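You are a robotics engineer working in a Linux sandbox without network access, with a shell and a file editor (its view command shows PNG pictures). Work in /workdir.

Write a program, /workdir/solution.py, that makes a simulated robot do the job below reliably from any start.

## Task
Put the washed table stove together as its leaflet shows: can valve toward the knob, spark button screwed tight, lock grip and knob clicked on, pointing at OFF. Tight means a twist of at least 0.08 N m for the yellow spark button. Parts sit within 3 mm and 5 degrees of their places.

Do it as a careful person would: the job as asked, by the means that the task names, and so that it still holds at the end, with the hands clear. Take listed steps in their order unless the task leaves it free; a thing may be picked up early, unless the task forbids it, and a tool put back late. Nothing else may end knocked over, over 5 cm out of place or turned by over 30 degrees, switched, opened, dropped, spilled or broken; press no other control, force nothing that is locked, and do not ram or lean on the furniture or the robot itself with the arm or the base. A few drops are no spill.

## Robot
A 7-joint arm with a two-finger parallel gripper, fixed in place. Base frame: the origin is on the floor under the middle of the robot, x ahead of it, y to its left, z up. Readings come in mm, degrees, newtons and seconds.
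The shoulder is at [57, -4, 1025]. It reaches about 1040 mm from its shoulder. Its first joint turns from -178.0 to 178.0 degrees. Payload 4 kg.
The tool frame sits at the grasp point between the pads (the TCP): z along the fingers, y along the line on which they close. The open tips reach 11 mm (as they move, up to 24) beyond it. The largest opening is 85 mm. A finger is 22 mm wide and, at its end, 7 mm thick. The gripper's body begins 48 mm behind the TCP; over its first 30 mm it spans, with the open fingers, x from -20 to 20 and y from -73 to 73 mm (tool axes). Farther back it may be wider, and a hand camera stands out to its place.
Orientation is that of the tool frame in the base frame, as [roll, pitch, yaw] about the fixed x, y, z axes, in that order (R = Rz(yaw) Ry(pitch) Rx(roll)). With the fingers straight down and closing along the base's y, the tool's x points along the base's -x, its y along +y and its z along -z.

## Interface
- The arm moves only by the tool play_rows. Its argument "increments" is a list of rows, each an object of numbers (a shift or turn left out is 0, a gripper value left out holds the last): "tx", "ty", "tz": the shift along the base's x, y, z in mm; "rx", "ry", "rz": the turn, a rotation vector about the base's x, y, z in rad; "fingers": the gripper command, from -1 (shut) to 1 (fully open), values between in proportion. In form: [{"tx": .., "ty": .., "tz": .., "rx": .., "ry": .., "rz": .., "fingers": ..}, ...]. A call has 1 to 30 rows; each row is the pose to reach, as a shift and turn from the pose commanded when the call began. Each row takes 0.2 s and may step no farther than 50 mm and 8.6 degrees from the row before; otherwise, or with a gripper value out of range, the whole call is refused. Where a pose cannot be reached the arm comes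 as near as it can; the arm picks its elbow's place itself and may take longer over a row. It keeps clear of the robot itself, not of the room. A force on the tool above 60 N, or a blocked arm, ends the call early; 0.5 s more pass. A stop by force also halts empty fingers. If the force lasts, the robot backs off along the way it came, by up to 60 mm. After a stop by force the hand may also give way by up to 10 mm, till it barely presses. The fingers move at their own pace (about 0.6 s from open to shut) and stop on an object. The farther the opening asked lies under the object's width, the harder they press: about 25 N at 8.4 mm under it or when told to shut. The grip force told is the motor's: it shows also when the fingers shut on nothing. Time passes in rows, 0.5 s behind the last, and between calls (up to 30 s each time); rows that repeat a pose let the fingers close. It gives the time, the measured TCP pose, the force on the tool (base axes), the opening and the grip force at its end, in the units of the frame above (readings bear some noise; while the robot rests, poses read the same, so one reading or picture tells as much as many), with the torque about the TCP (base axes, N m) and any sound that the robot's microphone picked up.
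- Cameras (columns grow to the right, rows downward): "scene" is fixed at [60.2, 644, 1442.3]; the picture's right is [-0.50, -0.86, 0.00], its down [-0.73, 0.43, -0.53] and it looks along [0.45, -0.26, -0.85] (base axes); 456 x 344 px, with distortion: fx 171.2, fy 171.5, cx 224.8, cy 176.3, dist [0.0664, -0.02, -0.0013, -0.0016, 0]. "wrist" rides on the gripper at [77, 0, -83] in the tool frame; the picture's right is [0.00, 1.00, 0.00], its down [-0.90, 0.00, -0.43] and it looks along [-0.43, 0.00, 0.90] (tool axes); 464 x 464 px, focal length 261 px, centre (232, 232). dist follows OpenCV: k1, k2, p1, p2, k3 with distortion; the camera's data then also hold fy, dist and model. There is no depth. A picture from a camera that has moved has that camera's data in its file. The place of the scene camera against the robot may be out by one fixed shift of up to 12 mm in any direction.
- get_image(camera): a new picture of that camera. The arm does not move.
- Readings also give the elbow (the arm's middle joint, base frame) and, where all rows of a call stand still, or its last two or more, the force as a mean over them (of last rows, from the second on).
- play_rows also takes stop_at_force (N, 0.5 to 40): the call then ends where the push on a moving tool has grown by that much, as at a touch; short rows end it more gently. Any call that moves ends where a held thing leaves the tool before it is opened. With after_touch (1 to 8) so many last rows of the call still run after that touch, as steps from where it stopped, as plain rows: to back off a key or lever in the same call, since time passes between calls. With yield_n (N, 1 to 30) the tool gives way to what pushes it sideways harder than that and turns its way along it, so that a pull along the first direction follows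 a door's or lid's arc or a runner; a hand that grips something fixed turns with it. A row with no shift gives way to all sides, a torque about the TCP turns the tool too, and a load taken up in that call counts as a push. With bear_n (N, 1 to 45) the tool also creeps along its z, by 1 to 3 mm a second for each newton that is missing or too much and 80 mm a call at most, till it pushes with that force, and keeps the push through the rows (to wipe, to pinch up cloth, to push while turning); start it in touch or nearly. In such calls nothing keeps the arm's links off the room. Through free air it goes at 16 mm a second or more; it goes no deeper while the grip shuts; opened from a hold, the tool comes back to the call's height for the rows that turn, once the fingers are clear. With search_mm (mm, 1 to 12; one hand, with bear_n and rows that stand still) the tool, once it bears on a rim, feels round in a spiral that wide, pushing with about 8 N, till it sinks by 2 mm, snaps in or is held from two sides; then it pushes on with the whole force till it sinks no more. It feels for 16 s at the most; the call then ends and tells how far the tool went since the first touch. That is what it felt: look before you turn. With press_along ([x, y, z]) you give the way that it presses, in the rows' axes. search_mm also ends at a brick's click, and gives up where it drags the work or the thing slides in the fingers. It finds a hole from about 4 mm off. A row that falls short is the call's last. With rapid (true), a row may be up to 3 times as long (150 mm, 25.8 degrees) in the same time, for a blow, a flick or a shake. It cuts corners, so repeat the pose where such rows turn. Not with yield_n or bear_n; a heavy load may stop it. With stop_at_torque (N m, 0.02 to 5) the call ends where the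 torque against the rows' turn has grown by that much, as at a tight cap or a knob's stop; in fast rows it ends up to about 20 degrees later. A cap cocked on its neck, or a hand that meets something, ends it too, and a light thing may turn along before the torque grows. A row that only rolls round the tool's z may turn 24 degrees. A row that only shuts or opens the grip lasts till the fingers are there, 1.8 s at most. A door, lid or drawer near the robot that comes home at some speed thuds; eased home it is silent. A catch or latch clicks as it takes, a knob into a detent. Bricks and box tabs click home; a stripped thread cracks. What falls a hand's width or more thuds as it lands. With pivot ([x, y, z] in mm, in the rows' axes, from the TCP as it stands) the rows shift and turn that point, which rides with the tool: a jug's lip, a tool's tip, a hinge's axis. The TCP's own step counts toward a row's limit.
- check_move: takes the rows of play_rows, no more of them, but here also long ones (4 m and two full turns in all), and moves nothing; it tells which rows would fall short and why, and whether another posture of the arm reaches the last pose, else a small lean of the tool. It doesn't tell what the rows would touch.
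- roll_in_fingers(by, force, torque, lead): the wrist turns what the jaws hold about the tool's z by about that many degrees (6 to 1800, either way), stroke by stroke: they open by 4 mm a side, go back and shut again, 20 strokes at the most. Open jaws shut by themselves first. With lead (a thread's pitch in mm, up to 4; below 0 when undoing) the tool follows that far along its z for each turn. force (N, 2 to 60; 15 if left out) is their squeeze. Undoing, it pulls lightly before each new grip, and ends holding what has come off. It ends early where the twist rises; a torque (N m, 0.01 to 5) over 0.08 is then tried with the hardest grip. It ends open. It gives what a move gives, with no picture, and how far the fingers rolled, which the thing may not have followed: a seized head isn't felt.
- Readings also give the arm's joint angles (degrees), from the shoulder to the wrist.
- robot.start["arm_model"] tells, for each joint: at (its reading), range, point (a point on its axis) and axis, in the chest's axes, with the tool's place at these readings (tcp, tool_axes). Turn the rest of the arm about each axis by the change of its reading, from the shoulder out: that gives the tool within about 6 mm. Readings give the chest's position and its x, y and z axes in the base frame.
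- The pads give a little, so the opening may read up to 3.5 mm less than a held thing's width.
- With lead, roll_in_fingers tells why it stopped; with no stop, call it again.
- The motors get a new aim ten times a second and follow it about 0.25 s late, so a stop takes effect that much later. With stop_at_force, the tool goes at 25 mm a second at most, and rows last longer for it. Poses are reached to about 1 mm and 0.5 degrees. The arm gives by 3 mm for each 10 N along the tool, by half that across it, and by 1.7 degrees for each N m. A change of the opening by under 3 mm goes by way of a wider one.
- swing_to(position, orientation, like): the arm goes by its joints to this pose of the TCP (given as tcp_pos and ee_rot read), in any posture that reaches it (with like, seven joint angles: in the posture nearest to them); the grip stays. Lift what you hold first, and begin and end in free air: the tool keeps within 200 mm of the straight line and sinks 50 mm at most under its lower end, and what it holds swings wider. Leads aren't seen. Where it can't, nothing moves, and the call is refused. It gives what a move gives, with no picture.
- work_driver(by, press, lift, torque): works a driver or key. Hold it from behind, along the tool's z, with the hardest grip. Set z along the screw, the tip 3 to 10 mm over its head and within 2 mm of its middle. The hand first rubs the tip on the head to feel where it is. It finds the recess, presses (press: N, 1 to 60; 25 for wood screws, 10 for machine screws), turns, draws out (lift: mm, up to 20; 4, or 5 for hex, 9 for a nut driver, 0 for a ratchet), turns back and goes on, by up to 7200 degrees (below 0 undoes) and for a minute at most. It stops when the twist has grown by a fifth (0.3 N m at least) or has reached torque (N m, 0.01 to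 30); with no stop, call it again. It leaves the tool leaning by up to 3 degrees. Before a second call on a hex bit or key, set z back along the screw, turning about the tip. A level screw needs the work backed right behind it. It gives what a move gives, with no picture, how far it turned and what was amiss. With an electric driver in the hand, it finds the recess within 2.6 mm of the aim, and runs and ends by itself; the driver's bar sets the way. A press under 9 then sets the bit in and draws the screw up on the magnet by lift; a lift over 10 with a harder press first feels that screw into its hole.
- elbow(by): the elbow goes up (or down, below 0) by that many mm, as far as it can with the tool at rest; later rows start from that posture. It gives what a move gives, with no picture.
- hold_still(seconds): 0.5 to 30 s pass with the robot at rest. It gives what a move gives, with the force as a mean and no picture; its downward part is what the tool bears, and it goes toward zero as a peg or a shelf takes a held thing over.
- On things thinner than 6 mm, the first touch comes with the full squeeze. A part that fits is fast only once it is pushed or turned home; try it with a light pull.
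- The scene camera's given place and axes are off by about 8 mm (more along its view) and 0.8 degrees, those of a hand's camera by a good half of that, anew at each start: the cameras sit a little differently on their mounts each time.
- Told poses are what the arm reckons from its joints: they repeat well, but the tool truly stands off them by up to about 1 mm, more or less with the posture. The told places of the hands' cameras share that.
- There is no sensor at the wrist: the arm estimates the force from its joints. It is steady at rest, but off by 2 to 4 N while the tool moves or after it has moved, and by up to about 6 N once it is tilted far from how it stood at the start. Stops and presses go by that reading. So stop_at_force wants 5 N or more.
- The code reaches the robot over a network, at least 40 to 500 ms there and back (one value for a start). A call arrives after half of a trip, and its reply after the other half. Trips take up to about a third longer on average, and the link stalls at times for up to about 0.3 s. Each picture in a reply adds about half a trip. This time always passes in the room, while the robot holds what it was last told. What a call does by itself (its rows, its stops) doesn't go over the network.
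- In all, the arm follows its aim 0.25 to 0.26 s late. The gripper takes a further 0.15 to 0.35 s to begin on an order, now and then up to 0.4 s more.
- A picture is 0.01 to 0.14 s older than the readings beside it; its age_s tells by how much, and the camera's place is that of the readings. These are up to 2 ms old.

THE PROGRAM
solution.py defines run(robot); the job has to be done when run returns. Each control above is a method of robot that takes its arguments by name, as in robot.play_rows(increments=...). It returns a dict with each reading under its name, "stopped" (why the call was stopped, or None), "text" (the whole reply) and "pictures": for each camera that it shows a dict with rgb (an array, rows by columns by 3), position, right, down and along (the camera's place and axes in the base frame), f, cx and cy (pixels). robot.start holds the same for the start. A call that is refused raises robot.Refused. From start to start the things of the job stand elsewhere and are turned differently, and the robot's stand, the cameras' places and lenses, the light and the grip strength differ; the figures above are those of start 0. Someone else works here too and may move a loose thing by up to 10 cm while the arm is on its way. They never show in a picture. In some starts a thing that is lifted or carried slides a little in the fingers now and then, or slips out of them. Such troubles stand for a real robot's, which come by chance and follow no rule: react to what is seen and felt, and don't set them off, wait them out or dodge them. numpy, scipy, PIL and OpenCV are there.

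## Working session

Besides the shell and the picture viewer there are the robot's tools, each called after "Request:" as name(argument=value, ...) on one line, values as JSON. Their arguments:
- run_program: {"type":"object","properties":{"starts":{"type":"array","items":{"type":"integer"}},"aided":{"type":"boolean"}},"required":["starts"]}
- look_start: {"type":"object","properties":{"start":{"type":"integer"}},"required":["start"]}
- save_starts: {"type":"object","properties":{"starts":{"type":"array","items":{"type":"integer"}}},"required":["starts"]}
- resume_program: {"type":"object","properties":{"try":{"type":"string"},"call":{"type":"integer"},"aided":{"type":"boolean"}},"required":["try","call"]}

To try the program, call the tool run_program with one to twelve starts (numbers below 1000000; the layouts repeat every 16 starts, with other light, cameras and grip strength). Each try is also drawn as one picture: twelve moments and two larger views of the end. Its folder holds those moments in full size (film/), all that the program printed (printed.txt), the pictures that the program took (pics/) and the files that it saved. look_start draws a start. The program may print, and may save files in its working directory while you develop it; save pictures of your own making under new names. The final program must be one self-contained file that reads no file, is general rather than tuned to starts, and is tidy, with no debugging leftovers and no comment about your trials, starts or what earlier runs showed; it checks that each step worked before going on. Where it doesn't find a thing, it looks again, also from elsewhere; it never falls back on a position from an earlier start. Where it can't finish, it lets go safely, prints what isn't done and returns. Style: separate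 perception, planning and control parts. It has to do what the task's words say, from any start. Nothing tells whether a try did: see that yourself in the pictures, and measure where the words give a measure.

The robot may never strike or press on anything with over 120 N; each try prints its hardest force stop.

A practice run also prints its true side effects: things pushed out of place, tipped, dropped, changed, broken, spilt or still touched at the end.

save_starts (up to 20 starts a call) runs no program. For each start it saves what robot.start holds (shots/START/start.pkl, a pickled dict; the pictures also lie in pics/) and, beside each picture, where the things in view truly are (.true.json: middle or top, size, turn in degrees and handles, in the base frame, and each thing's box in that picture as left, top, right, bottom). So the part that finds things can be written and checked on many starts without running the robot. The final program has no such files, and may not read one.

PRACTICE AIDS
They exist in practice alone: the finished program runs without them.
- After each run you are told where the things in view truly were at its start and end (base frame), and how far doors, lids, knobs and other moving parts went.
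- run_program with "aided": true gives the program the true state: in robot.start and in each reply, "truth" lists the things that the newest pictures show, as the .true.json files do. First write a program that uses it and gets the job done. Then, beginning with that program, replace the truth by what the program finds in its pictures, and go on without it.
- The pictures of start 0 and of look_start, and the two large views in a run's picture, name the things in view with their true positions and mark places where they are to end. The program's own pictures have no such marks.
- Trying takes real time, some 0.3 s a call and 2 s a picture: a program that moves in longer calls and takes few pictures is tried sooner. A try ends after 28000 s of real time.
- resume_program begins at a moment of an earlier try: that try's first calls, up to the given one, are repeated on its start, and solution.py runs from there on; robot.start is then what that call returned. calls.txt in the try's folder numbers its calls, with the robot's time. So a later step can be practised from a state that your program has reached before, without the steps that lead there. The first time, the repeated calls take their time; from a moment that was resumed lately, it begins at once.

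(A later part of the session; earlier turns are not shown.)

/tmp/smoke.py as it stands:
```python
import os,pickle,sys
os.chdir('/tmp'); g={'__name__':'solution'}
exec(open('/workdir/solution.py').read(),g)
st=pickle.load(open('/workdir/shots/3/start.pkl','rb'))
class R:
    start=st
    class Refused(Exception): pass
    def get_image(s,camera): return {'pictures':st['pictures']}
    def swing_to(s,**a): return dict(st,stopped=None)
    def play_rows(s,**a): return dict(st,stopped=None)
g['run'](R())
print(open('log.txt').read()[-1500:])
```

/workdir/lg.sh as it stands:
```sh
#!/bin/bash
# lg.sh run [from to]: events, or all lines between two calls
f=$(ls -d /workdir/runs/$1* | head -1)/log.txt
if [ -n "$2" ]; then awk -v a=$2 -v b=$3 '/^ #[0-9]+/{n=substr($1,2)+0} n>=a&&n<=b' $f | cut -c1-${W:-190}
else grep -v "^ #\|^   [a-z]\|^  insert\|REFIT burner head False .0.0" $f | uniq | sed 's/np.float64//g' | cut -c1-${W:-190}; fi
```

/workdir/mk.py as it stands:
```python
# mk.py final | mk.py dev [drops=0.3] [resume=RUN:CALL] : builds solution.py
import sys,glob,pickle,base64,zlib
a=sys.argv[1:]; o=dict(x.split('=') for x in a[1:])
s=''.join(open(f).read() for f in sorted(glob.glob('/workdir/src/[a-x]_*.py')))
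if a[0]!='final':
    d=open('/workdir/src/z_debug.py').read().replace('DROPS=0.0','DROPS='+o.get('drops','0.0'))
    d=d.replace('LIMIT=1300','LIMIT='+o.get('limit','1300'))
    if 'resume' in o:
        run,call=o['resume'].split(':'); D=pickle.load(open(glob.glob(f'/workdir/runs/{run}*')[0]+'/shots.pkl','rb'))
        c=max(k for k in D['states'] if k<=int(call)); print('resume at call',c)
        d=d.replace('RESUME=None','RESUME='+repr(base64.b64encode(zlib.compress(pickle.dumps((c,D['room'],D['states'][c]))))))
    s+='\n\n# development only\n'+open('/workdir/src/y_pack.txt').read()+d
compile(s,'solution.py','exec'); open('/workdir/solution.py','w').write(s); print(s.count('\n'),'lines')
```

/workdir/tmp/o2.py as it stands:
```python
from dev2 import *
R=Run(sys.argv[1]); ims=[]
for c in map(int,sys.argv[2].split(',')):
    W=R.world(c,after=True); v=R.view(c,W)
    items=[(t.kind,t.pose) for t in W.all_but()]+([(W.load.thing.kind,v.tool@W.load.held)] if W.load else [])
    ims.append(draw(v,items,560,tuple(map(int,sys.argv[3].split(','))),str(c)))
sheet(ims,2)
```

```bash
cd /workdir; W=200 ./lg.sh 028_start97 634 690 | grep -v "swing\|refit stove\|pic$\|sits [pwbcl]" | cut -c1-180
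```

```text
 #634 play_21 t=1316 z=878.2 F=[-1.4 -0.2  0.4] w=52.0/0.1 q3=-13 q7=83  
   refit gas knob 0.73 [0.73, 1.0] [0.1, 0.4, 0.0, 0.0, 0.0, -0.1] err [0.6, 0.8, 0.8] tilt 1.3/0
 #636 play_5 t=1318 z=791.9 F=[-0.8  1.3  2.2] w=52.0/0.0 q3=-10 q7=82  
   refit gas knob 0.7 [0.7, 1.0] [-0.1, -0.2, -0.0, -0.0, -0.0, 0.7] err [0.5, 0.8, 0.8] tilt 1.3/0
 #638 play_2 t=1320 z=786.5 F=[-0.6 -0.5  0.5] w=52.0/0.0 q3=-11 q7=82  
 #639 play_5 t=1321 z=767.5 F=[-0.7 -0.6  1.4] w=52.0/0.0 q3=-10 q7=82  
 #640 play_3 t=1323 z=767.5 F=[-0.9  0.4  1.6] w=34.0/35.6 q3=-10 q7=82  
   refit gas knob 0.55 [0.55, 1.0] [-0.3, 0.1, -0.0, 0.0, -0.0, 0.0] err [0.4, 2.1, -0.2] tilt 1.3/0
inject 1
 #642 play_4 t=1325 z=782.6 F=[-1.5  0.7  0.2] w=34.0/35.9 q3=-11 q7=82  
 #643 play_2 t=1326 z=791.8 F=[-1.3  1.1  0. ] w=34.0/35.9 q3=-11 q7=82  
 #644 play_17 t=1331 z=879.8 F=[-0.4 -0.7  0.9] w=34.0/35.7 q3=10 q7=-5  
   pointer -0.5
   held n=88 0.74/0.74 [0.0, -0.0, -0.0] 0.0deg roll 0.0 over seat [-0.5, 0.2, 55.1] err [-0.2, 0.8, 0.2] tilt 0.2/2
 #646 play_3 t=1333 z=849.2 F=[-1.2  1.7  0.1] w=34.0/35.9 q3=12 q7=-12  
   pointer -0.1
   held n=88 0.63/0.62 [0.0, -0.0, 0.0] 0.0deg roll 0.0 over seat [-0.4, 0.1, 24.4] err [-0.1, 0.7, 0.5] tilt 0.2/1
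 #648 play_2 t=1334 z=840.8 F=[-0.1  0.5  0.7] w=34.0/35.9 q3=12 q7=-12  
 #649 play_15 t=1338 z=825.6 F=[-0.6  0.5  1.7] w=34.0/36.0 q3=11 q7=-11 stopped in row 13: the force on the tool changed by as much as was ask {'heard': 'snap'}
   pointer 0.2
   held n=88 0.44/0.44 [-0.0, 0.0, -0.0] 0.0deg roll 0.0 over seat [-0.2, -0.4, 0.8] err [-0.9, 1.1, -0.2] tilt 0.4/1
  insert gas knob True 2 calls
 #651 play_3 t=1341 z=825.9 F=[-1.   1.9  1.9] w=38.8/0.1 q3=11 q7=-12  
 #652 play_4 t=1342 z=841.2 F=[-1.   0.8  1.7] w=38.8/0.1 q3=11 q7=-12  
 #653 play_3 t=1344 z=889.4 F=[0.5 0.2 0.7] w=38.8/0.0 q3=12 q7=-13  
 #654 play_3 t=1346 z=889.3 F=[0.  0.6 0.6] w=84.7/0.0 q3=12 q7=-13  
   pointer -8.7
  REVIEW #655
 #656 play_6 t=1348 z=937.1 F=[-1.2 -2.6  1.3] w=84.7/0.0 q3=19 q7=-23  
 #658 play_6 t=1351 z=953.3 F=[-1.2  0.9  1. ] w=84.7/0.0 q3=6 q7=3  
 #660 play_6 t=1353 z=937.0 F=[-2.7  1.   2. ] w=84.7/0.0 q3=-4 q7=32  
   follow stove case True [0.62, 1.0] [0.61, 1.0] [0.2, 0.0, 0.0, 0.0, 0.0, 0.0] err [-0.4, 1.4, 2.2] tilt 0.0/0
   RECOVER gas knob 0.68 1s seats 1 [(0.64, 0), (0.64, 0), (0.64, 0), (0.5, 14), (0.48, 11), (0.48, 174)] at [120.0, -72.1, 67.8] err [-0.7, 1.3, -0.9] tilt 0.1/0
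   refit gas knob 0.64 [0.64, 1.0] [0.0, 0.1, -0.0, 0.0, -0.0, -1.0] err [-0.6, 1.2, -0.9] tilt 0.1/0
PLAN #661 gas knob 1s cost 0.2 grip 0.0 w34/52 lean 0>0 tilt 0>0 drop 0  [120.1, -72.1, 67.8]
 #662 play_7 t=1359 z=877.6 F=[1.  0.5 1.3] w=52.0/0.0 q3=9 q7=2  
   refit gas knob 0.62 [0.62, 1.0] [0.4, 0.2, 0.0, 0.0, -0.0, -1.0] err [-0.8, 0.9, -0.9] tilt 0.1/0
 #664 play_3 t=1361 z=848.8 F=[-1.4 -0.3  0.9] w=52.0/0.0 q3=8 q7=2  
   refit gas knob 0.62 [0.62, 1.0] [-0.1, -0.2, -0.0, -0.0, 0.0, 0.0] err [-0.8, 1.1, -0.9] tilt 0.1/0
 #666 play_2 t=1362 z=842.8 F=[-0.4  0.3  0.9] w=52.0/0.1 q3=8 q7=1  
 #667 play_5 t=1364 z=824.5 F=[-1.3  0.9  0.3] w=52.0/0.1 q3=8 q7=2  
 #668 play_3 t=1366 z=825.1 F=[-1.   0.8  0.8] w=33.7/35.3 q3=8 q7=2  
   REFIT gas knob 0.42 [0.42, 1.0] [0.1, -0.0, 0.0, -0.2, -0.3, -0.2] err [-0.8, 1.1, -0.9] tilt 0.1/0
inject 2
 #670 play_4 t=1368 z=840.3 F=[ 0.3 -0.8  1. ] w=33.7/36.2 q3=8 q7=1  {'heard': 'pop'}
 #671 play_3 t=1370 z=879.7 F=[ 0.3  1.6 -0.5] w=33.7/35.6 q3=8 q7=1  
 #672 play_4 t=1371 z=881.0 F=[-1.5  0.6  0.3] w=33.7/35.3 q3=5 q7=17  
   pointer 8.0
   SLID n=64 0.16/0.75 [-0.2, -0.0, -2.0] 0.4deg roll 8.0 over seat [-0.3, 0.3, 57.9] err [-0.8, 0.6, -1.1] tilt 0.4/0
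 #674 play_3 t=1374 z=846.1 F=[-1.   1.4  1.4] w=33.7/35.5 q3=6 q7=11  
   pointer 7.0
   held n=64 0.74/0.74 [-0.0, -0.0, 0.0] 0.0deg roll 7.0 over seat [-0.3, -0.4, 23.3] err [-0.9, 0.9, -0.6] tilt 0.3/0
 #676 play_2 t=1376 z=839.5 F=[-1.5 -0.1  2. ] w=33.7/35.4 q3=6 q7=12  
 #677 play_16 t=1379 z=822.8 F=[0.6 0.1 0.7] w=33.7/35.7 q3=6 q7=12 stopped in row 15: the force on the tool changed by as much as was ask {'heard': 'snap'}
   pointer 7.6
   held n=64 0.77/0.78 [0.0, -0.0, -0.0] 0.0deg roll 7.6 over seat [-0.4, -0.6, -0.2] err [-0.9, 0.8, -1.2] tilt 0.2/0
  insert gas knob True 2 calls
 #679 play_3 t=1382 z=823.1 F=[ 1.1 -0.5  0.9] w=38.8/0.0 q3=6 q7=12  
 #680 play_4 t=1384 z=838.3 F=[ 0.3  1.6 -1.9] w=38.8/0.1 q3=6 q7=11  
 #681 play_4 t=1385 z=889.3 F=[-0.2  0.2  1.5] w=38.8/0.0 q3=6 q7=11  
 #682 play_3 t=1388 z=888.9 F=[-0.2 -0.1  1.6] w=85.3/0.0 q3=6 q7=11  
   pointer 1.9
   sits gas knob True [0.6, 1.0] [0.3, 0.5] [0.61, 1.0] [0.8, 1.0] err [-0.6, 1.2, -0.9] tilt 0.0/0
  REVIEW #683
 #684 play_7 t=1390 z=937.3 F=[ 0.8 -0.9  1.4] w=85.3/0.0 q3=16 q7=-16  
 #686 play_7 t=1393 z=952.1 F=[-1.9  0.3  0.1] w=85.3/0.1 q3=4 q7=3  
 #688 play_7 t=1396 z=936.3 F=[-1.7  1.4  1.1] w=85.3/0.1 q3=-8 q7=20  
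   follow stove case True [0.7, 1.0] [0.71, 1.0] [-0.2, -0.1, 0.0, 0.0, 0.0, 0.1] err [-0.6, 1.4, 2.2] tilt 0.0/0
   sits gas knob True [0.61, 1.0] [0.6, 0.4] [0.62, 1.0] [0.5, 1.0] err [-0.5, 1.4, -0.9] tilt 0.0/0
end: cpu 22 wall 505 rss 290
```

```bash
cd /workdir
cp -r src tmp/src_ctx10; python mk.py dev drops=0.12; python /tmp/smoke.py 2>&1 | tail -2; df -h /workdir | tail -1
```

```text
2406 lines
end: cpu 29 wall 18 rss 333

/dev/vda        252G  6.7G   75G   9% /
```

Request:
run_program(starts=[102,103,104,105,106,107,108,109,110,111], aided=true)

```text
start 102: the program ran to its end; ended at 1000 s after 484 calls; force stops 0; side effects: none; picture: runs/029_start102/film.png
truly, at the start (base frame, mm): red stove case middle [281.0, 534.0, 777.0], turned -44.0 degrees; steel drip pan middle [72.0, 750.0, 749.0], turned 31.0 degrees; grey burner head middle [-83.0, 598.0, 757.0], turned 168.0 degrees; brass burner cap middle [178.0, 373.0, 748.0], turned -171.0 degrees; black wind ring middle [74.0, 429.0, 753.0], turned -141.0 degrees; pot support middle [139.0, 320.0, 764.0], turned -48.0 degrees; pot support middle [231.0, 244.0, 764.0], turned 137.0 degrees; pot support middle [509.0, 172.0, 764.0], turned -175.0 degrees; pot support middle [415.0, 137.0, 764.0], turned -76.0 degrees; grey can cradle middle [491.0, 373.0, 754.0], turned -44.0 degrees; orange gas can middle [376.0, 246.0, 805.0], turned -45.0 degrees; black can cover middle [607.0, 264.0, 762.0], turned -43.0 degrees; green battery middle [268.0, 255.0, 765.0], turned -146.0 degrees; gas knob middle [315.0, 189.0, 749.0], turned -177.0 degrees; blue lock grip middle [459.0, 270.0, 752.0], turned 162.0 degrees; yellow spark button middle [421.0, 54.0, 753.0], turned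 77.0 degrees
truly, at the end (base frame, mm): red stove case middle [281.0, 534.0, 777.0], turned -44.0 degrees; steel drip pan middle [251.0, 580.0, 807.0], turned -44.0 degrees; grey burner head middle [252.0, 579.0, 815.0], turned 168.0 degrees; brass burner cap middle [252.0, 580.0, 834.0], turned -171.0 degrees; black wind ring middle [252.0, 580.0, 815.0], turned -142.0 degrees; pot support middle [319.0, 581.0, 826.0], turned 1.0 degrees; pot support middle [184.0, 579.0, 826.0], turned -179.0 degrees; pot support middle [252.0, 512.0, 826.0], turned -89.0 degrees; pot support middle [250.0, 647.0, 826.0], turned 91.0 degrees; black can cover middle [370.0, 493.0, 816.0], turned -44.0 degrees; gas knob middle [317.0, 399.0, 808.0], turned -45.0 degrees; blue lock grip middle [217.0, 465.0, 811.0], turned 72.0 degrees; yellow spark button middle [274.0, 438.0, 812.0], turned 125.0 degrees; stove leaflet middle [568.0, 601.0, 873.0], turned -51.0 degrees
#202 FORCED DROP pot support end
#204 pot support: it slipped out of the fingers
#309 gas can: the fingers did not get hold of it
#484 end: cpu 166 wall 1508 rss 338

start 103: the program ran to its end; ended at 2000 s after 1158 calls; force stops 0; side effects: none; picture: runs/029_start103/film.png
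truly, at the start (base frame, mm): red stove case middle [365.0, 571.0, 777.0], turned -48.0 degrees; steel drip pan middle [185.0, 804.0, 749.0], turned -51.0 degrees; grey burner head middle [37.0, 720.0, 762.0], turned -116.0 degrees; brass burner cap middle [140.0, 547.0, 748.0], turned 55.0 degrees; black wind ring middle [60.0, 601.0, 753.0], turned -50.0 degrees; pot support middle [91.0, 493.0, 764.0], turned 151.0 degrees; pot support middle [221.0, 459.0, 764.0], turned -59.0 degrees; pot support middle [358.0, 272.0, 764.0], turned -146.0 degrees; pot support middle [202.0, 379.0, 764.0], turned 137.0 degrees; grey can cradle middle [540.0, 393.0, 754.0], turned -42.0 degrees; orange gas can middle [421.0, 338.0, 805.0], turned -129.0 degrees; black can cover middle [709.0, 331.0, 762.0], turned 13.0 degrees; green battery middle [566.0, 302.0, 765.0], turned -180.0 degrees; gas knob middle [344.0, 359.0, 749.0], turned 47.0 degrees; blue lock grip middle [553.0, 205.0, 752.0], turned -61.0 degrees; yellow spark button middle [496.0, 290.0, 753.0], turned 35.0 degrees
truly, at the end (base frame, mm): red stove case middle [415.0, 476.0, 785.0], turned -116.0 degrees; steel drip pan middle [451.0, 520.0, 812.0], turned 64.0 degrees; grey burner head middle [450.0, 520.0, 820.0], turned 178.0 degrees; brass burner cap middle [418.0, 313.0, 749.0], turned 9.0 degrees; black wind ring middle [462.0, 519.0, 824.0], turned 148.0 degrees; pot support middle [103.0, 522.0, 764.0], turned 0.0 degrees; pot support middle [224.0, 457.0, 764.0], turned 1.0 degrees; pot support middle [230.0, 379.0, 764.0], turned 0.0 degrees; pot support middle [154.0, 448.0, 764.0], turned 180.0 degrees; grey can cradle middle [402.0, 379.0, 776.0], turned -115.0 degrees; orange gas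 can middle [404.0, 381.0, 797.0], turned -117.0 degrees; black can cover middle [405.0, 384.0, 842.0], turned 63.0 degrees; green battery middle [590.0, 285.0, 747.0], turned -124.0 degrees; blue lock grip middle [553.0, 205.0, 752.0], turned -61.0 degrees; yellow spark button middle [496.0, 290.0, 753.0], turned 35.0 degrees; stove leaflet middle [616.0, 684.0, 873.0], turned -45.0 degrees
#43 FORCED DROP drip pan mid
#45 drip pan: it slipped out of the fingers
#116 FORCED DROP burner cap mid
#118 burner cap: it slipped out of the fingers
#347 can cover: it is not where it was
#369 FORCED DROP can cover mid
#371 can cover: it slipped out of the fingers
#391 can cover: stopped in row 4: the arm was blocked; the commanded pose is now the measured one
#499 FORCED DROP burner cap mid
#501 burner cap: it slipped out of the fingers
#551 burner cap: it slipped out of the fingers
#578 burner cap: the stove is not in sight
#580 burner cap: it is not where it was
#601 burner cap: the stove is not in sight
#619 burner cap: the stove is not in sight
#642 burner cap: the stove is not in sight
#664 burner cap: the stove is not in sight
#686 burner cap: the stove is not in sight
#708 burner cap: the stove is not in sight
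#730 burner cap: the stove is not in sight
#752 burner cap: the stove is not in sight
#770 burner cap: the stove is not in sight
#770 FAILED the burner cap could not be fitted
#772 wind ring: it is not where it was
#793 wind ring: the stove is not in sight
#796 wind ring: it is not where it was
#822 wind ring: the stove is not in sight
#886 wind ring: the fingers did not get hold of it
#909 FORCED DROP wind ring mid
#911 wind ring: it slipped out of the fingers
#1032 wind ring: it slipped out of the fingers
#1056 wind ring: the stove is not in sight
#1058 wind ring: it is not where it was
#1091 wind ring: the stove is not in sight
#1114 wind ring: the stove is not in sight
#1136 wind ring: the stove is not in sight
#1158 wind ring: the stove is not in sight
#1158 FAILED the wind ring could not be fitted
#1158 end: cpu 326 wall 2675 rss 402

start 104: the program ran to its end; ended at 1053 s after 468 calls; force stops 0; side effects: none; picture: runs/029_start104/film.png
truly, at the start (base frame, mm): red stove case middle [323.0, 489.0, 777.0], turned -43.0 degrees; steel drip pan middle [133.0, 693.0, 749.0], turned -40.0 degrees; grey burner head middle [174.0, 384.0, 757.0], turned -44.0 degrees; brass burner cap middle [116.0, 431.0, 748.0], turned -45.0 degrees; black wind ring middle [36.0, 483.0, 753.0], turned 40.0 degrees; pot support middle [107.0, 360.0, 764.0], turned -56.0 degrees; pot support middle [221.0, 351.0, 764.0], turned -131.0 degrees; pot support middle [348.0, 231.0, 764.0], turned -127.0 degrees; pot support middle [455.0, 33.0, 764.0], turned 135.0 degrees; grey can cradle middle [484.0, 320.0, 754.0], turned -63.0 degrees; orange gas can middle [402.0, 180.0, 805.0], turned -141.0 degrees; black can cover middle [676.0, 276.0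, 762.0], turned 62.0 degrees; green battery middle [523.0, 213.0, 765.0], turned -125.0 degrees; gas knob middle [272.0, 244.0, 749.0], turned 173.0 degrees; blue lock grip middle [595.0, 172.0, 752.0], turned 155.0 degrees; yellow spark button middle [422.0, 98.0, 753.0], turned 32.0 degrees
truly, at the end (base frame, mm): red stove case middle [323.0, 489.0, 777.0], turned -43.0 degrees; steel drip pan middle [293.0, 535.0, 807.0], turned -44.0 degrees; grey burner head middle [293.0, 534.0, 815.0], turned -44.0 degrees; brass burner cap middle [293.0, 535.0, 834.0], turned -46.0 degrees; black wind ring middle [293.0, 534.0, 815.0], turned -155.0 degrees; pot support middle [291.0, 602.0, 826.0], turned 92.0 degrees; pot support middle [360.0, 536.0, 826.0], turned 2.0 degrees; pot support middle [295.0, 468.0, 826.0], turned -88.0 degrees; pot support middle [225.0, 533.0, 826.0], turned -178.0 degrees; black can cover middle [412.0, 448.0, 816.0], turned 136.0 degrees; gas knob middle [360.0, 354.0, 808.0], turned -44.0 degrees; blue lock grip middle [260.0, 420.0, 811.0], turned 65.0 degrees; yellow spark button middle [317.0, 392.0, 812.0], turned 26.0 degrees; stove leaflet middle [547.0, 614.0, 873.0], turned -39.0 degrees
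#162 FORCED DROP pot support end
#164 pot support: it slipped out of the fingers
#468 end: cpu 59 wall 1477 rss 338

start 105: the program ran to its end; ended at 1077 s after 601 calls; force stops 0; side effects: none; picture: runs/029_start105/film.png
truly, at the start (base frame, mm): red stove case middle [333.0, 548.0, 777.0], turned -40.0 degrees; steel drip pan middle [173.0, 771.0, 749.0], turned -51.0 degrees; grey burner head middle [-57.0, 607.0, 757.0], turned 119.0 degrees; brass burner cap middle [128.0, 476.0, 748.0], turned -103.0 degrees; black wind ring middle [59.0, 547.0, 753.0], turned -43.0 degrees; pot support middle [317.0, 329.0, 764.0], turned -9.0 degrees; pot support middle [174.0, 405.0, 764.0], turned 90.0 degrees; pot support middle [265.0, 263.0, 764.0], turned 120.0 degrees; pot support middle [478.0, 214.0, 764.0], turned -32.0 degrees; grey can cradle middle [516.0, 414.0, 754.0], turned -36.0 degrees; orange gas can middle [417.0, 276.0, 805.0], turned -60.0 degrees; black can cover middle [598.0, 322.0, 762.0], turned -45.0 degrees; green battery middle [457.0, 84.0, 765.0], turned 36.0 degrees; gas knob middle [372.0, 201.0, 749.0], turned -78.0 degrees; blue lock grip middle [709.0, 324.0, 752.0], turned -86.0 degrees; yellow spark button middle [483.0, 125.0, 753.0], turned -17.0 degrees
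truly, at the end (base frame, mm): red stove case middle [333.0, 548.0, 777.0], turned -40.0 degrees; steel drip pan middle [301.0, 593.0, 807.0], turned -131.0 degrees; grey burner head middle [301.0, 592.0, 815.0], turned 122.0 degrees; brass burner cap middle [302.0, 591.0, 834.0], turned -102.0 degrees; black wind ring middle [301.0, 594.0, 815.0], turned 17.0 degrees; pot support middle [369.0, 598.0, 826.0], turned 4.0 degrees; pot support middle [234.0, 588.0, 826.0], turned -175.0 degrees; pot support middle [307.0, 526.0, 826.0], turned -86.0 degrees; pot support middle [296.0, 660.0, 826.0], turned 95.0 degrees; black can cover middle [425.0, 513.0, 816.0], turned -40.0 degrees; gas knob middle [378.0, 415.0, 808.0], turned -40.0 degrees; blue lock grip middle [275.0, 476.0, 811.0], turned -86.0 degrees; yellow spark button middle [333.0, 451.0, 812.0], turned -16.0 degrees; stove leaflet middle [527.0, 764.0, 873.0], turned -40.0 degrees
#42 drip pan: it slipped out of the fingers
#361 FORCED DROP battery mid
#363 battery: it slipped out of the fingers
#384 battery: it slipped out of the fingers
#483 FORCED DROP gas knob mid
#485 gas knob: it slipped out of the fingers
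#600 end: cpu 146 wall 1594 rss 391

start 106: the program ran to its end; ended at 837 s after 482 calls; force stops 0; side effects: none; picture: runs/029_start106/film.png
truly, at the start (base frame, mm): red stove case middle [409.0, 402.0, 777.0], turned -45.0 degrees; steel drip pan middle [173.0, 638.0, 749.0], turned 39.0 degrees; grey burner head middle [43.0, 533.0, 762.0], turned -20.0 degrees; brass burner cap middle [192.0, 368.0, 748.0], turned -46.0 degrees; black wind ring middle [132.0, 448.0, 753.0], turned -47.0 degrees; pot support middle [118.0, 358.0, 764.0], turned -44.0 degrees; pot support middle [323.0, 229.0, 764.0], turned -124.0 degrees; pot support middle [360.0, 118.0, 764.0], turned -173.0 degrees; pot support middle [227.0, 291.0, 764.0], turned -90.0 degrees; grey can cradle middle [642.0, 297.0, 754.0], turned -51.0 degrees; orange gas can middle [469.0, 111.0, 805.0], turned -61.0 degrees; black can cover middle [713.0, 160.0, 762.0], turned 48.0 degrees; green battery middle [280.0, 182.0, 765.0], turned -37.0 degrees; gas knob middle [418.0, 178.0, 749.0], turned 59.0 degrees; blue lock grip middle [571.0, 140.0, 752.0], turned -4.0 degrees; yellow spark button middle [461.0, 10.0, 753.0], turned 34.0 degrees
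truly, at the end (base frame, mm): red stove case middle [409.0, 402.0, 777.0], turned -45.0 degrees; steel drip pan middle [380.0, 449.0, 807.0], turned -46.0 degrees; grey burner head middle [381.0, 448.0, 815.0], turned -19.0 degrees; brass burner cap middle [381.0, 449.0, 834.0], turned -45.0 degrees; black wind ring middle [379.0, 449.0, 815.0], turned 149.0 degrees; pot support middle [381.0, 516.0, 826.0], turned 90.0 degrees; pot support middle [447.0, 448.0, 826.0], turned -1.0 degrees; pot support middle [379.0, 382.0, 826.0], turned -91.0 degrees; pot support middle [312.0, 449.0, 826.0], turned 179.0 degrees; black can cover middle [497.0, 359.0, 816.0], turned 134.0 degrees; gas knob middle [442.0, 266.0, 808.0], turned -45.0 degrees; blue lock grip middle [344.0, 335.0, 811.0], turned -113.0 degrees; yellow spark button middle [400.0, 306.0, 812.0], turned 35.0 degrees; stove leaflet middle [556.0, 646.0, 873.0], turned -39.0 degrees; stained membrane filter middle [704.0, 11.0, 816.0], turned -45.0 degrees
#378 FORCED DROP lock grip mid
#380 lock grip: it slipped out of the fingers
#482 end: cpu 57 wall 1187 rss 341

start 107: the program ran to its end; ended at 1122 s after 588 calls; force stops 0; side effects: none; picture: runs/029_start107/film.png
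truly, at the start (base frame, mm): red stove case middle [427.0, 560.0, 777.0], turned -48.0 degrees; steel drip pan middle [270.0, 799.0, 749.0], turned -142.0 degrees; grey burner head middle [30.0, 651.0, 757.0], turned -160.0 degrees; brass burner cap middle [206.0, 506.0, 748.0], turned -19.0 degrees; black wind ring middle [152.0, 621.0, 753.0], turned -151.0 degrees; pot support middle [368.0, 340.0, 764.0], turned 37.0 degrees; pot support middle [315.0, 454.0, 764.0], turned -48.0 degrees; pot support middle [270.0, 414.0, 764.0], turned 117.0 degrees; pot support middle [328.0, 371.0, 764.0], turned -132.0 degrees; grey can cradle middle [638.0, 395.0, 754.0], turned -44.0 degrees; orange gas can middle [528.0, 330.0, 805.0], turned -65.0 degrees; black can cover middle [768.0, 339.0, 762.0], turned 125.0 degrees; green battery middle [638.0, 560.0, 765.0], turned 54.0 degrees; gas knob middle [412.0, 261.0, 749.0], turned 102.0 degrees; blue lock grip middle [574.0, 210.0, 752.0], turned -136.0 degrees; yellow spark button middle [657.0, 214.0, 753.0], turned 125.0 degrees
truly, at the end (base frame, mm): red stove case middle [427.0, 560.0, 777.0], turned -48.0 degrees; steel drip pan middle [401.0, 609.0, 807.0], turned 132.0 degrees; grey burner head middle [402.0, 608.0, 815.0], turned 96.0 degrees; brass burner cap middle [402.0, 608.0, 834.0], turned -108.0 degrees; black wind ring middle [401.0, 609.0, 815.0], turned -16.0 degrees; pot support middle [398.0, 542.0, 826.0], turned -94.0 degrees; pot support middle [405.0, 676.0, 826.0], turned 87.0 degrees; pot support middle [334.0, 613.0, 826.0], turned 177.0 degrees; pot support middle [468.0, 605.0, 826.0], turned -3.0 degrees; black can cover middle [513.0, 512.0, 816.0], turned 132.0 degrees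; gas knob middle [453.0, 423.0, 808.0], turned -48.0 degrees; blue lock grip middle [359.0, 497.0, 811.0], turned 134.0 degrees; yellow spark button middle [413.0, 465.0, 812.0], turned 163.0 degrees; stove leaflet middle [674.0, 730.0, 873.0], turned -43.0 degrees; stained membrane filter middle [739.0, 187.0, 816.0], turned -45.0 degrees
#187 FORCED DROP pot support mid
#189 pot support: it slipped out of the fingers
#273 pot support: it does not go in
#479 spark button: it is not where it was
#588 end: cpu 59 wall 1634 rss 332

start 108: the program ran to its end; ended at 1195 s after 698 calls; force stops 0; side effects: none; picture: runs/029_start108/film.png
truly, at the start (base frame, mm): red stove case middle [402.0, 563.0, 777.0], turned -47.0 degrees; steel drip pan middle [230.0, 789.0, 749.0], turned -47.0 degrees; grey burner head middle [44.0, 682.0, 762.0], turned -30.0 degrees; brass burner cap middle [182.0, 462.0, 748.0], turned -90.0 degrees; black wind ring middle [153.0, 618.0, 753.0], turned 43.0 degrees; pot support middle [263.0, 437.0, 764.0], turned 5.0 degrees; pot support middle [261.0, 358.0, 764.0], turned -65.0 degrees; pot support middle [481.0, 208.0, 764.0], turned 24.0 degrees; pot support middle [228.0, 510.0, 764.0], turned 144.0 degrees; grey can cradle middle [574.0, 439.0, 754.0], turned -45.0 degrees; orange gas can middle [458.0, 304.0, 805.0], turned 149.0 degrees; black can cover middle [714.0, 332.0, 762.0], turned 31.0 degrees; green battery middle [570.0, 226.0, 765.0], turned 122.0 degrees; gas knob middle [349.0, 274.0, 749.0], turned -148.0 degrees; blue lock grip middle [562.0, 309.0, 752.0], turned -130.0 degrees; yellow spark button middle [635.0, 185.0, 753.0], turned -130.0 degrees
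truly, at the end (base frame, mm): red stove case middle [402.0, 563.0, 777.0], turned -47.0 degrees; steel drip pan middle [376.0, 610.0, 807.0], turned -47.0 degrees; grey burner head middle [375.0, 610.0, 815.0], turned -150.0 degrees; brass burner cap middle [375.0, 610.0, 834.0], turned -88.0 degrees; black wind ring middle [375.0, 610.0, 815.0], turned 155.0 degrees; pot support middle [442.0, 608.0, 826.0], turned -2.0 degrees; pot support middle [309.0, 612.0, 826.0], turned 178.0 degrees; pot support middle [374.0, 542.0, 826.0], turned -91.0 degrees; pot support middle [379.0, 677.0, 826.0], turned 88.0 degrees; black can cover middle [489.0, 517.0, 816.0], turned 133.0 degrees; gas knob middle [431.0, 426.0, 808.0], turned -47.0 degrees; blue lock grip middle [335.0, 498.0, 811.0], turned 141.0 degrees; yellow spark button middle [390.0, 467.0, 812.0], turned -130.0 degrees; stove leaflet middle [586.0, 723.0, 873.0], turned -44.0 degrees
#106 wind ring: it is not where it was
#337 FORCED DROP battery start
#339 battery: it slipped out of the fingers
#551 gas knob: it has slid in the fingers
#587 FORCED DROP gas knob mid
#589 gas knob: it slipped out of the fingers
#697 end: cpu 109 wall 1848 rss 367

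start 109: the program ran to its end; ended at 1053 s after 533 calls; force stops 0; side effects: none; picture: runs/029_start109/film.png
truly, at the start (base frame, mm): red stove case middle [407.0, 624.0, 777.0], turned -39.0 degrees; steel drip pan middle [217.0, 847.0, 749.0], turned -53.0 degrees; grey burner head middle [35.0, 723.0, 757.0], turned 130.0 degrees; brass burner cap middle [165.0, 513.0, 748.0], turned -106.0 degrees; black wind ring middle [124.0, 662.0, 753.0], turned -44.0 degrees; pot support middle [247.0, 544.0, 764.0], turned 17.0 degrees; pot support middle [350.0, 422.0, 764.0], turned 21.0 degrees; pot support middle [269.0, 448.0, 764.0], turned -89.0 degrees; pot support middle [500.0, 217.0, 764.0], turned -85.0 degrees; grey can cradle middle [594.0, 488.0, 754.0], turned -47.0 degrees; orange gas can middle [492.0, 336.0, 805.0], turned -90.0 degrees; black can cover middle [771.0, 456.0, 762.0], turned 79.0 degrees; green battery middle [540.0, 171.0, 765.0], turned 131.0 degrees; gas knob middle [391.0, 353.0, 749.0], turned -28.0 degrees; blue lock grip middle [638.0, 314.0, 752.0], turned 124.0 degrees; yellow spark button middle [424.0, 267.0, 753.0], turned -6.0 degrees
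truly, at the end (base frame, mm): red stove case middle [407.0, 624.0, 777.0], turned -39.0 degrees; steel drip pan middle [374.0, 668.0, 807.0], turned 141.0 degrees; grey burner head middle [375.0, 666.0, 815.0], turned -117.0 degrees; brass burner cap middle [375.0, 667.0, 834.0], turned 0.0 degrees; black wind ring middle [373.0, 668.0, 815.0], turned 13.0 degrees; pot support middle [367.0, 735.0, 826.0], turned 96.0 degrees; pot support middle [307.0, 661.0, 826.0], turned -173.0 degrees; pot support middle [381.0, 601.0, 826.0], turned -84.0 degrees; pot support middle [440.0, 674.0, 826.0], turned 6.0 degrees; black can cover middle [499.0, 592.0, 816.0], turned 141.0 degrees; gas knob middle [455.0, 492.0, 808.0], turned -39.0 degrees; blue lock grip middle [350.0, 550.0, 811.0], turned 35.0 degrees; yellow spark button middle [409.0, 527.0, 812.0], turned -5.0 degrees; stove leaflet middle [561.0, 854.0, 873.0], turned -53.0 degrees
#41 drip pan: it slipped out of the fingers
#64 drip pan: it slipped out of the fingers
#110 burner head: it slipped out of the fingers
#346 gas can: it is not where it was
#533 end: cpu 136 wall 1585 rss 372

start 110: the program ran to its end; ended at 970 s after 487 calls; force stops 0; side effects: none; picture: runs/029_start110/film.png
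truly, at the start (base frame, mm): red stove case middle [287.0, 587.0, 777.0], turned -47.0 degrees; steel drip pan middle [88.0, 806.0, 749.0], turned -112.0 degrees; grey burner head middle [-120.0, 686.0, 757.0], turned -47.0 degrees; brass burner cap middle [65.0, 492.0, 748.0], turned -56.0 degrees; black wind ring middle [24.0, 592.0, 753.0], turned 57.0 degrees; pot support middle [244.0, 362.0, 764.0], turned -167.0 degrees; pot support middle [141.0, 526.0, 764.0], turned -51.0 degrees; pot support middle [188.0, 465.0, 764.0], turned -60.0 degrees; pot support middle [432.0, 253.0, 764.0], turned 90.0 degrees; grey can cradle middle [496.0, 476.0, 754.0], turned -46.0 degrees; orange gas can middle [384.0, 356.0, 805.0], turned -56.0 degrees; black can cover middle [575.0, 331.0, 762.0], turned 161.0 degrees; green battery middle [374.0, 183.0, 765.0], turned 177.0 degrees; gas knob middle [293.0, 301.0, 749.0], turned -91.0 degrees; blue lock grip middle [457.0, 198.0, 752.0], turned 101.0 degrees; yellow spark button middle [414.0, 154.0, 753.0], turned 164.0 degrees
truly, at the end (base frame, mm): red stove case middle [287.0, 587.0, 777.0], turned -47.0 degrees; steel drip pan middle [260.0, 634.0, 807.0], turned -137.0 degrees; grey burner head middle [260.0, 634.0, 815.0], turned -62.0 degrees; brass burner cap middle [260.0, 635.0, 834.0], turned -63.0 degrees; black wind ring middle [260.0, 634.0, 815.0], turned -123.0 degrees; pot support middle [194.0, 637.0, 826.0], turned 178.0 degrees; pot support middle [258.0, 568.0, 826.0], turned -92.0 degrees; pot support middle [327.0, 632.0, 826.0], turned -2.0 degrees; pot support middle [263.0, 702.0, 826.0], turned 88.0 degrees; black can cover middle [374.0, 541.0, 816.0], turned 133.0 degrees; gas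 knob middle [316.0, 450.0, 808.0], turned -48.0 degrees; blue lock grip middle [220.0, 522.0, 811.0], turned 86.0 degrees; yellow spark button middle [275.0, 491.0, 812.0], turned 166.0 degrees; stove leaflet middle [477.0, 794.0, 873.0], turned -44.0 degrees
#59 burner head: it is not where it was
#245 FORCED DROP can cradle mid
#247 can cradle: it slipped out of the fingers
#298 FORCED DROP gas can start
#300 gas can: it slipped out of the fingers
#487 end: cpu 55 wall 1329 rss 338

start 111: the program ran to its end; ended at 1036 s after 506 calls; force stops 0; side effects: none; picture: runs/029_start111/film.png
truly, at the start (base frame, mm): red stove case middle [451.0, 512.0, 777.0], turned -40.0 degrees; steel drip pan middle [261.0, 733.0, 749.0], turned 46.0 degrees; grey burner head middle [112.0, 682.0, 757.0], turned -27.0 degrees; brass burner cap middle [365.0, 301.0, 748.0], turned 13.0 degrees; black wind ring middle [174.0, 561.0, 753.0], turned 81.0 degrees; pot support middle [86.0, 508.0, 764.0], turned -50.0 degrees; pot support middle [203.0, 441.0, 764.0], turned 0.0 degrees; pot support middle [331.0, 361.0, 764.0], turned -127.0 degrees; pot support middle [497.0, 143.0, 764.0], turned -129.0 degrees; grey can cradle middle [617.0, 373.0, 754.0], turned -45.0 degrees; orange gas can middle [498.0, 259.0, 805.0], turned 31.0 degrees; black can cover middle [680.0, 235.0, 762.0], turned -159.0 degrees; green battery middle [580.0, 132.0, 765.0], turned 137.0 degrees; gas knob middle [441.0, 168.0, 749.0], turned -124.0 degrees; blue lock grip middle [590.0, 175.0, 752.0], turned 29.0 degrees; yellow spark button middle [588.0, 61.0, 753.0], turned -126.0 degrees
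truly, at the end (base frame, mm): red stove case middle [451.0, 512.0, 777.0], turned -40.0 degrees; steel drip pan middle [419.0, 556.0, 807.0], turned -40.0 degrees; grey burner head middle [419.0, 556.0, 815.0], turned -80.0 degrees; brass burner cap middle [419.0, 557.0, 834.0], turned 28.0 degrees; black wind ring middle [419.0, 555.0, 815.0], turned -128.0 degrees; pot support middle [425.0, 488.0, 826.0], turned -86.0 degrees; pot support middle [352.0, 551.0, 826.0], turned -176.0 degrees; pot support middle [486.0, 561.0, 826.0], turned 4.0 degrees; pot support middle [414.0, 623.0, 826.0], turned 94.0 degrees; black can cover middle [541.0, 476.0, 816.0], turned 140.0 degrees; gas knob middle [495.0, 380.0, 808.0], turned -40.0 degrees; blue lock grip middle [392.0, 440.0, 811.0], turned -61.0 degrees; yellow spark button middle [450.0, 416.0, 812.0], turned -125.0 degrees; stove leaflet middle [572.0, 771.0, 873.0], turned -38.0 degrees; stained membrane filter middle [739.0, 117.0, 816.0], turned -45.0 degrees
#43 FORCED DROP drip pan end
#45 drip pan: it slipped out of the fingers
#341 FORCED DROP can cover start
#343 can cover: it slipped out of the fingers
#360 can cover: it is not where it was
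#506 end: cpu 81 wall 1435 rss 344
```

```bash
cd /workdir
W=220 ./lg.sh 029_start103 340 420 | grep -v "pic$\|sits [pwbcl]" | cut -c1-200
```

```text
 #340 play_4 t=541 z=882.1 F=[ 0.5  0.2 -0.3] w=70.3/0.1 q3=6 q7=-15  
 #341 play_3 t=543 z=882.0 F=[ 0.9  0.  -0.2] w=85.2/0.1 q3=6 q7=-15  
   refit stove case 0.77 [0.77, 1.0] [0.0, -0.1, 0.0, 0.0, 0.0, 0.0] err [0.6, -1.5, 1.4] tilt 0.0/0
   refit gas can 0.91 [0.91, 1.0] [-0.6, -0.8, 0.5, -0.3, 0.1, 0.0] err [-0.0, -2.2, -1.4] tilt 90.1/91
   refit stove case 0.78 [0.78, 1.0] [0.0, -0.0, 0.0, 0.0, 0.0, 0.0] err [0.6, -1.5, 1.4] tilt 0.0/0
   sits gas can True [0.91, 1.0] [0.8, 0.4] [0.92, 1.0] [0.9, 0.6] err [-0.1, -1.4, -1.2] tilt 90.0/91
PLAN #343 can cover 0s cost 0.8 grip 0.8 w50/68 lean 10>10 tilt 0>0 drop 0  [408.1, 96.0, 22.5]
 #344 play_10 t=546 z=875.3 F=[0.1 0.6 1.1] w=68.4/0.0 q3=9 q7=-12  
   refit can cover 0.71 [0.71, 1.0] [0.1, 0.5, 0.0, 0.0, 0.0, 0.0] err [0.2, -1.2, -1.0] tilt 0.0/0
 #346 play_4 t=548 z=814.3 F=[0.2 0.6 0.7] w=68.4/0.1 q3=9 q7=-13  
   REFIT can cover 0.05 [0.06, 0.45] [-0.5, 0.1, 0.0, 0.0, 0.0, -0.9] err [74.2, -61.2, -1.0] tilt 0.0/0
can cover: it is not where it was
  LET_GO #347
 #348 play_3 t=549 z=814.5 F=[0.2 0.4 0.8] w=68.4/0.0 q3=9 q7=-13  
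 #349 play_4 t=551 z=830.7 F=[-0.1  1.7 -0.4] w=68.4/0.1 q3=9 q7=-13  
 #350 play_4 t=552 z=881.0 F=[1.1 1.1 0.8] w=68.4/0.0 q3=9 q7=-13  
  REVIEW #350
 #351 play_5 t=554 z=948.4 F=[-0.4  2.3  0.5] w=85.2/0.0 q3=18 q7=-12  
 #353 play_8 t=557 z=946.6 F=[0.9 1.6 0. ] w=85.2/0.1 q3=3 q7=2  
 #355 play_6 t=559 z=936.5 F=[0.8 0.5 0.4] w=85.2/0.1 q3=-11 q7=21  
   RECOVER can cover 0.77 1s seats 2 [(0.77, 0), (0.67, 1), (0.65, 2), (0.65, 2), (0.63, 2), (0.18, 7)] at [314.0, 81.5, 22.5] err [0.7, -1.2, -1.0] tilt 0.0/0
   refit can cover 0.71 [0.71, 1.0] [-0.0, -0.0, 0.0, 0.0, 0.0, -0.0] err [0.7, -1.3, -1.0] tilt 0.0/0
   refit battery 0.89 [0.89, 1.0] [-0.2, 0.4, 0.0, 0.0, 0.0, 0.0] err [0.0, -1.4, -1.7] tilt 0.0/0
PLAN #356 can cover 0s cost 0.5 grip 0.0 w12/30 lean 5>5 tilt 0>0 drop 0  [314.0, 81.4, 22.5]
 #357 play_22 t=566 z=875.2 F=[0.1 1.5 1.6] w=30.0/0.0 q3=22 q7=-114  
 #358 swing t=567 z=874.5 F=[-0.2  0.8  1. ] w=30.0/0.1 q3=3 q7=-117  
   refit can cover 0.78 [0.78, 1.0] [-0.0, 0.1, 0.0, 0.0, 0.0, -0.2] err [0.6, -1.2, -1.0] tilt 0.0/0
 #360 play_4 t=569 z=821.2 F=[ 1.1 -0.1  0.6] w=30.0/0.0 q3=3 q7=-118  
   refit can cover 0.71 [0.71, 1.0] [-0.0, 0.5, 0.0, 0.0, 0.0, -0.0] err [0.5, -0.7, -1.0] tilt 0.0/0
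 #362 play_2 t=570 z=814.1 F=[ 1.2 -0.1  0.7] w=30.0/0.1 q3=3 q7=-118  
 #363 play_5 t=572 z=793.7 F=[0.1 1.  1.2] w=30.0/0.1 q3=0 q7=-119  
 #364 play_3 t=574 z=793.9 F=[0.1 0.9 2.3] w=13.9/32.7 q3=0 q7=-119  
   refit can cover 0.54 [0.54, 1.0] [-0.2, -0.1, 0.0, -0.0, 0.0, 0.0] err [0.3, -0.8, -1.0] tilt 0.0/0
 #366 play_4 t=575 z=809.4 F=[ 0.5  0.5 -1.5] w=13.9/33.1 q3=1 q7=-118  
 #367 play_3 t=577 z=857.6 F=[ 1.2  0.3 -0.5] w=13.9/32.9 q3=1 q7=-118  
 #368 play_17 t=581 z=919.3 F=[ 0.1  0.1 -1.9] w=13.9/32.8 q3=-22 q7=-21  
 #369 play_1 t=582 z=918.6 F=[ 0.   0.6 -1.9] w=13.9/33.6 q3=-22 q7=-21  
FORCED DROP can cover mid
 #370 play_3 t=583 z=918.2 F=[ 0.   0.7 -0.7] w=22.3/0.2 q3=-22 q7=-21  
 #371 play_3 t=585 z=918.2 F=[-0.5  0.8 -0.8] w=0.0/24.7 q3=-22 q7=-21  
can cover: it slipped out of the fingers
  LET_GO #371
 #372 play_3 t=586 z=918.1 F=[-0.1  0.8 -0.6] w=16.8/0.1 q3=-22 q7=-21  
 #373 play_4 t=588 z=933.8 F=[ 1.   1.3 -1.2] w=16.8/0.1 q3=-22 q7=-20  
 #374 play_2 t=589 z=932.3 F=[ 0.7  1.7 -0.3] w=16.8/0.0 q3=-22 q7=-20  
  REVIEW #374
 #375 play_5 t=590 z=937.2 F=[ 0.6  2.  -0.2] w=85.2/0.1 q3=-14 q7=-26  
 #377 play_8 t=593 z=952.1 F=[ 1.9  1.9 -0.2] w=85.2/0.1 q3=-26 q7=-20  
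 #378 swing t=595 z=952.7 F=[ 0.4  0.6 -0.7] w=85.2/0.1 q3=-1 q7=-1  
 #380 play_7 t=597 z=935.6 F=[ 1.6 -1.3 -0.8] w=85.2/0.0 q3=-14 q7=17  
   follow stove case True [0.54, 1.0] [0.53, 1.0] [-0.1, 0.1, 0.0, 0.0, 0.0, -0.0] err [0.6, -1.3, 1.4] tilt 0.0/0
   RECOVER can cover 0.77 1s seats 2 [(0.77, 6), (0.77, 6), (0.76, 6), (0.76, 6), (0.52, 7), (0.47, 9)] at [92.1, 32.9, 80.8] err [0.6, -2.0, -1.6] tilt 6.3/7
   refit can cover 0.76 [0.76, 1.0] [0.0, -0.0, -0.0, 0.0, 0.0, -0.0] err [0.6, -2.0, -1.6] tilt 6.3/7
PLAN #381 can cover 0s cost 0.0 grip 0.0 w12/30 lean 8>5 tilt 6>0 drop 0  [92.1, 33.0, 80.8]
 #382 play_7 t=601 z=883.1 F=[-0.1  1.   0.6] w=30.0/0.1 q3=5 q7=-15  
   refit can cover 0.73 [0.73, 1.0] [0.1, 0.1, 0.0, -0.0, -0.0, 0.2] err [0.4, -2.0, -1.6] tilt 6.3/7
 #384 play_2 t=602 z=879.1 F=[-1.5  0.6  0.5] w=30.0/0.0 q3=5 q7=-16  
   refit can cover 0.78 [0.78, 1.0] [0.1, 0.4, 0.0, 0.0, 0.0, -0.1] err [0.1, -2.2, -1.6] tilt 6.3/7
 #386 play_2 t=604 z=874.2 F=[-0.1  1.5 -0.1] w=30.0/0.0 q3=5 q7=-16  
 #387 play_6 t=606 z=852.0 F=[-0.3  0.8  0.8] w=30.0/0.0 q3=4 q7=-16  
 #388 play_3 t=607 z=852.4 F=[-0.7  1.3  0.8] w=13.9/32.8 q3=5 q7=-16  
   refit can cover 0.76 [0.76, 1.0] [0.0, 0.1, -0.3, -0.1, 0.0, -0.0] err [-0.0, -2.3, -2.0] tilt 6.3/7
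 #390 play_4 t=609 z=858.4 F=[ -1.8   2.7 -15.3] w=14.4/32.6 q3=5 q7=-16  
 #391 play_4 t=611 z=888.0 F=[  2.7   1.2 -13.6] w=15.1/32.2 q3=5 q7=-16 stopped in row 4: the arm was blocked; the commanded pose is now the m {'stops so far': '1'}
can cover: stopped in row 4: the arm was blocked; the commanded pose is now the measured one
  LET_GO #391
 #392 play_4 t=612 z=894.1 F=[ -1.    2.9 -16.1] w=15.6/33.1 q3=5 q7=-16  {'stops so far': '1'}
 #393 play_3 t=614 z=893.4 F=[  2.4   2.9 -14.9] w=15.1/32.6 q3=5 q7=-16 stopped in row 3: the arm was blocked; the commanded pose is now the m {'stops so far': '2'}
 #394 play_4 t=616 z=900.6 F=[ -0.5   5.  -15.9] w=15.6/33.0 q3=5 q7=-16  {'stops so far': '2'}
 #395 play_3 t=618 z=898.1 F=[  1.9   3.2 -13.2] w=14.9/32.3 q3=5 q7=-16 stopped in row 3: the arm was blocked; the commanded pose is now the m {'stops so far': '3'}
 #396 play_4 t=619 z=898.2 F=[  1.6  -0.7 -11.6] w=14.9/32.6 q3=6 q7=-15 stopped in row 4: the force on the tool changed by as much as was aske {'stops so far': '3'}
 #397 play_30 t=622 z=869.7 F=[ 1.4  1.1 -9.6] w=14.9/32.8 q3=5 q7=-16 stopped in row 8: the force on the tool changed by as much as was aske {'stops so far': '3'}
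 #398 play_3 t=624 z=870.1 F=[-0.5  0.9  1.1] w=16.8/0.1 q3=5 q7=-16  {'stops so far': '3'}
 #399 play_4 t=625 z=884.7 F=[-1.3  1.4 -0.6] w=16.8/0.2 q3=5 q7=-16  {'stops so far': '3'}
 #400 play_2 t=626 z=891.3 F=[1.  1.5 0.2] w=16.8/0.0 q3=5 q7=-15  {'stops so far': '3'}
  REVIEW #400
 #401 play_4 t=628 z=938.6 F=[ 1.2  1.4 -0.7] w=84.7/0.0 q3=11 q7=-18  {'stops so far': '3'}
 #403 play_7 t=631 z=950.7 F=[1.5 1.5 0.3] w=84.7/0.0 q3=-3 q7=-2  {'stops so far': '3'}
 #405 play_8 t=633 z=936.2 F=[ 0.6 -1.3  0. ] w=84.7/0.0 q3=-16 q7=17  {'stops so far': '3'}
   FOLLOW stove case False [0.21, 1.0] [0.36, 1.0] [0.0, 0.0, 0.0, 0.0, 0.0, 0.0] err [-8.4, 14.7, 1.4] tilt 0.0/0
  FIND_STOVE_AGAIN #406
 #407 play_9 t=636 z=981.5 F=[0.  0.4 0.4] w=84.7/0.0 q3=7 q7=-16  {'stops so far': '3'}
 #409 play_10 t=639 z=997.6 F=[0.8 0.6 0.3] w=84.7/0.0 q3=-6 q7=-4  {'stops so far': '3'}
 #411 play_10 t=642 z=978.9 F=[ 0.3 -1.9 -1.5] w=84.7/0.0 q3=-16 q7=14  {'stops so far': '3'}
   FOLLOW stove case False [0.18, 1.0] [0.41, 1.0] [0.0, 0.0, 0.0, 0.0, 0.0, 0.0] err [-8.4, 14.7, 1.4] tilt 0.0/0
   RECOVER case False [0.0, 0.0, 0.0, 0.0, 0.0, 0.0] err [-8.4, 14.7, 1.4] tilt 0.0/0
 #413 play_9 t=646 z=1046.3 F=[ 0.2  2.3 -0.2] w=84.7/0.0 q3=8 q7=-17  {'stops so far': '3'}
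 #415 play_11 t=649 z=1059.6 F=[ 1.9 -0.2 -0.5] w=84.7/0.1 q3=-3 q7=-1  {'stops so far': '3'}
 #417 play_11 t=652 z=1044.0 F=[-0.1 -1.4 -0.3] w=84.7/0.0 q3=-8 q7=17  {'stops so far': '3'}
   follow stove case True [0.2, 1.0] [0.43, 1.0] [8.3, -4.3, 0.0, 0.0, 0.0, 1.2] err [-6.1, 5.6, 1.4] tilt 0.0/0
   RECOVER can cover 0.67 1s seats 2 [(0.67, 19), (0.63, 21), (0.43, 1), (0.43, 1), (0.38, 12), (0.32, 17)] at [95.4, 31.7, 92.5] err [0.2, -2.5, -1.9] tilt 19.5/20
   SITS wind ring False [0.4, 1.0] [1.6, 0.1] [0.61, 1.0] [4.7, 1.6] err [-5.3, 5.7, -2.2] tilt 0.2/0
   SITS pot support False [0.18, 0.96] [0.7, 0.5] [0.36, 1.0] [2.6, 7.8] err [-6.3, 5.8, -2.0] tilt 0.2/0
   SITS burner cap False [0.32, 1.0] [0.7, 0.0] [0.36, 1.0] [3.1, 4.2] err [-5.3, 5.3, -1.5] tilt 0.1/0
   SITS pot support False [0.24, 1.0] [1.6, 0.3] [0.43, 1.0] [11.6, 2.2] err [-5.4, 5.8, -2.1] tilt 0.2/0
   refit can cover 0.66 [0.66, 1.0] [0.0, 0.0, 0.0, -0.0, -0.0, 0.0] err [0.1, -2.5, -1.9] tilt 19.5/20
   RECOVER wind ring 0.68 1s seats 0 [(0.68, 1), (0.67, 1), (0.48, 14), (0.41, 15), (0.25, 82), (0.15, 82)] at [-43.3, 10.8, 75.4] err [0.2, -1.3, -1.0] tilt 1.0/0
   RECOVER pot support 0.78 4s seats 0 [(0.78, 1), (0.74, 1), (0.64, 1), (0.64, 1), (0.47, 15), (0.11, 74)] at [4.9, -35.6, 86.4] err [0.2, -1.2, -1.1] tilt 1.2/0
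   RECOVER pot support 0.65 18s seats 0 [(0.65, 1), (0.64, 1), (0.64, 1), (0.64, 1), (0.47, 15), (0.47, 15)] at [4.2, 58.6, 87.5] err [0.7, -1.5, -0.0] tilt 2.0/0
 #419 play_9 t=679 z=933.0 F=[ 0.6  1.5 -0.3] w=84.7/0.0 q3=16 q7=-12  {'stops so far': '3'}
```

```bash
cd /workdir/tmp; OMP_NUM_THREADS=1 timeout 200 python o2.py 029_start103 376,379,381,402 232,232,150; ls ../runs/029_start103/film | head -20
```

```text
00_0s.png
01_50s.png
02_106s.png
03_173s.png
04_279s.png
05_430s.png
06_723s.png
07_894s.png
08_1104s.png
09_1366s.png
10_1689s.png
11_2000s.png
```

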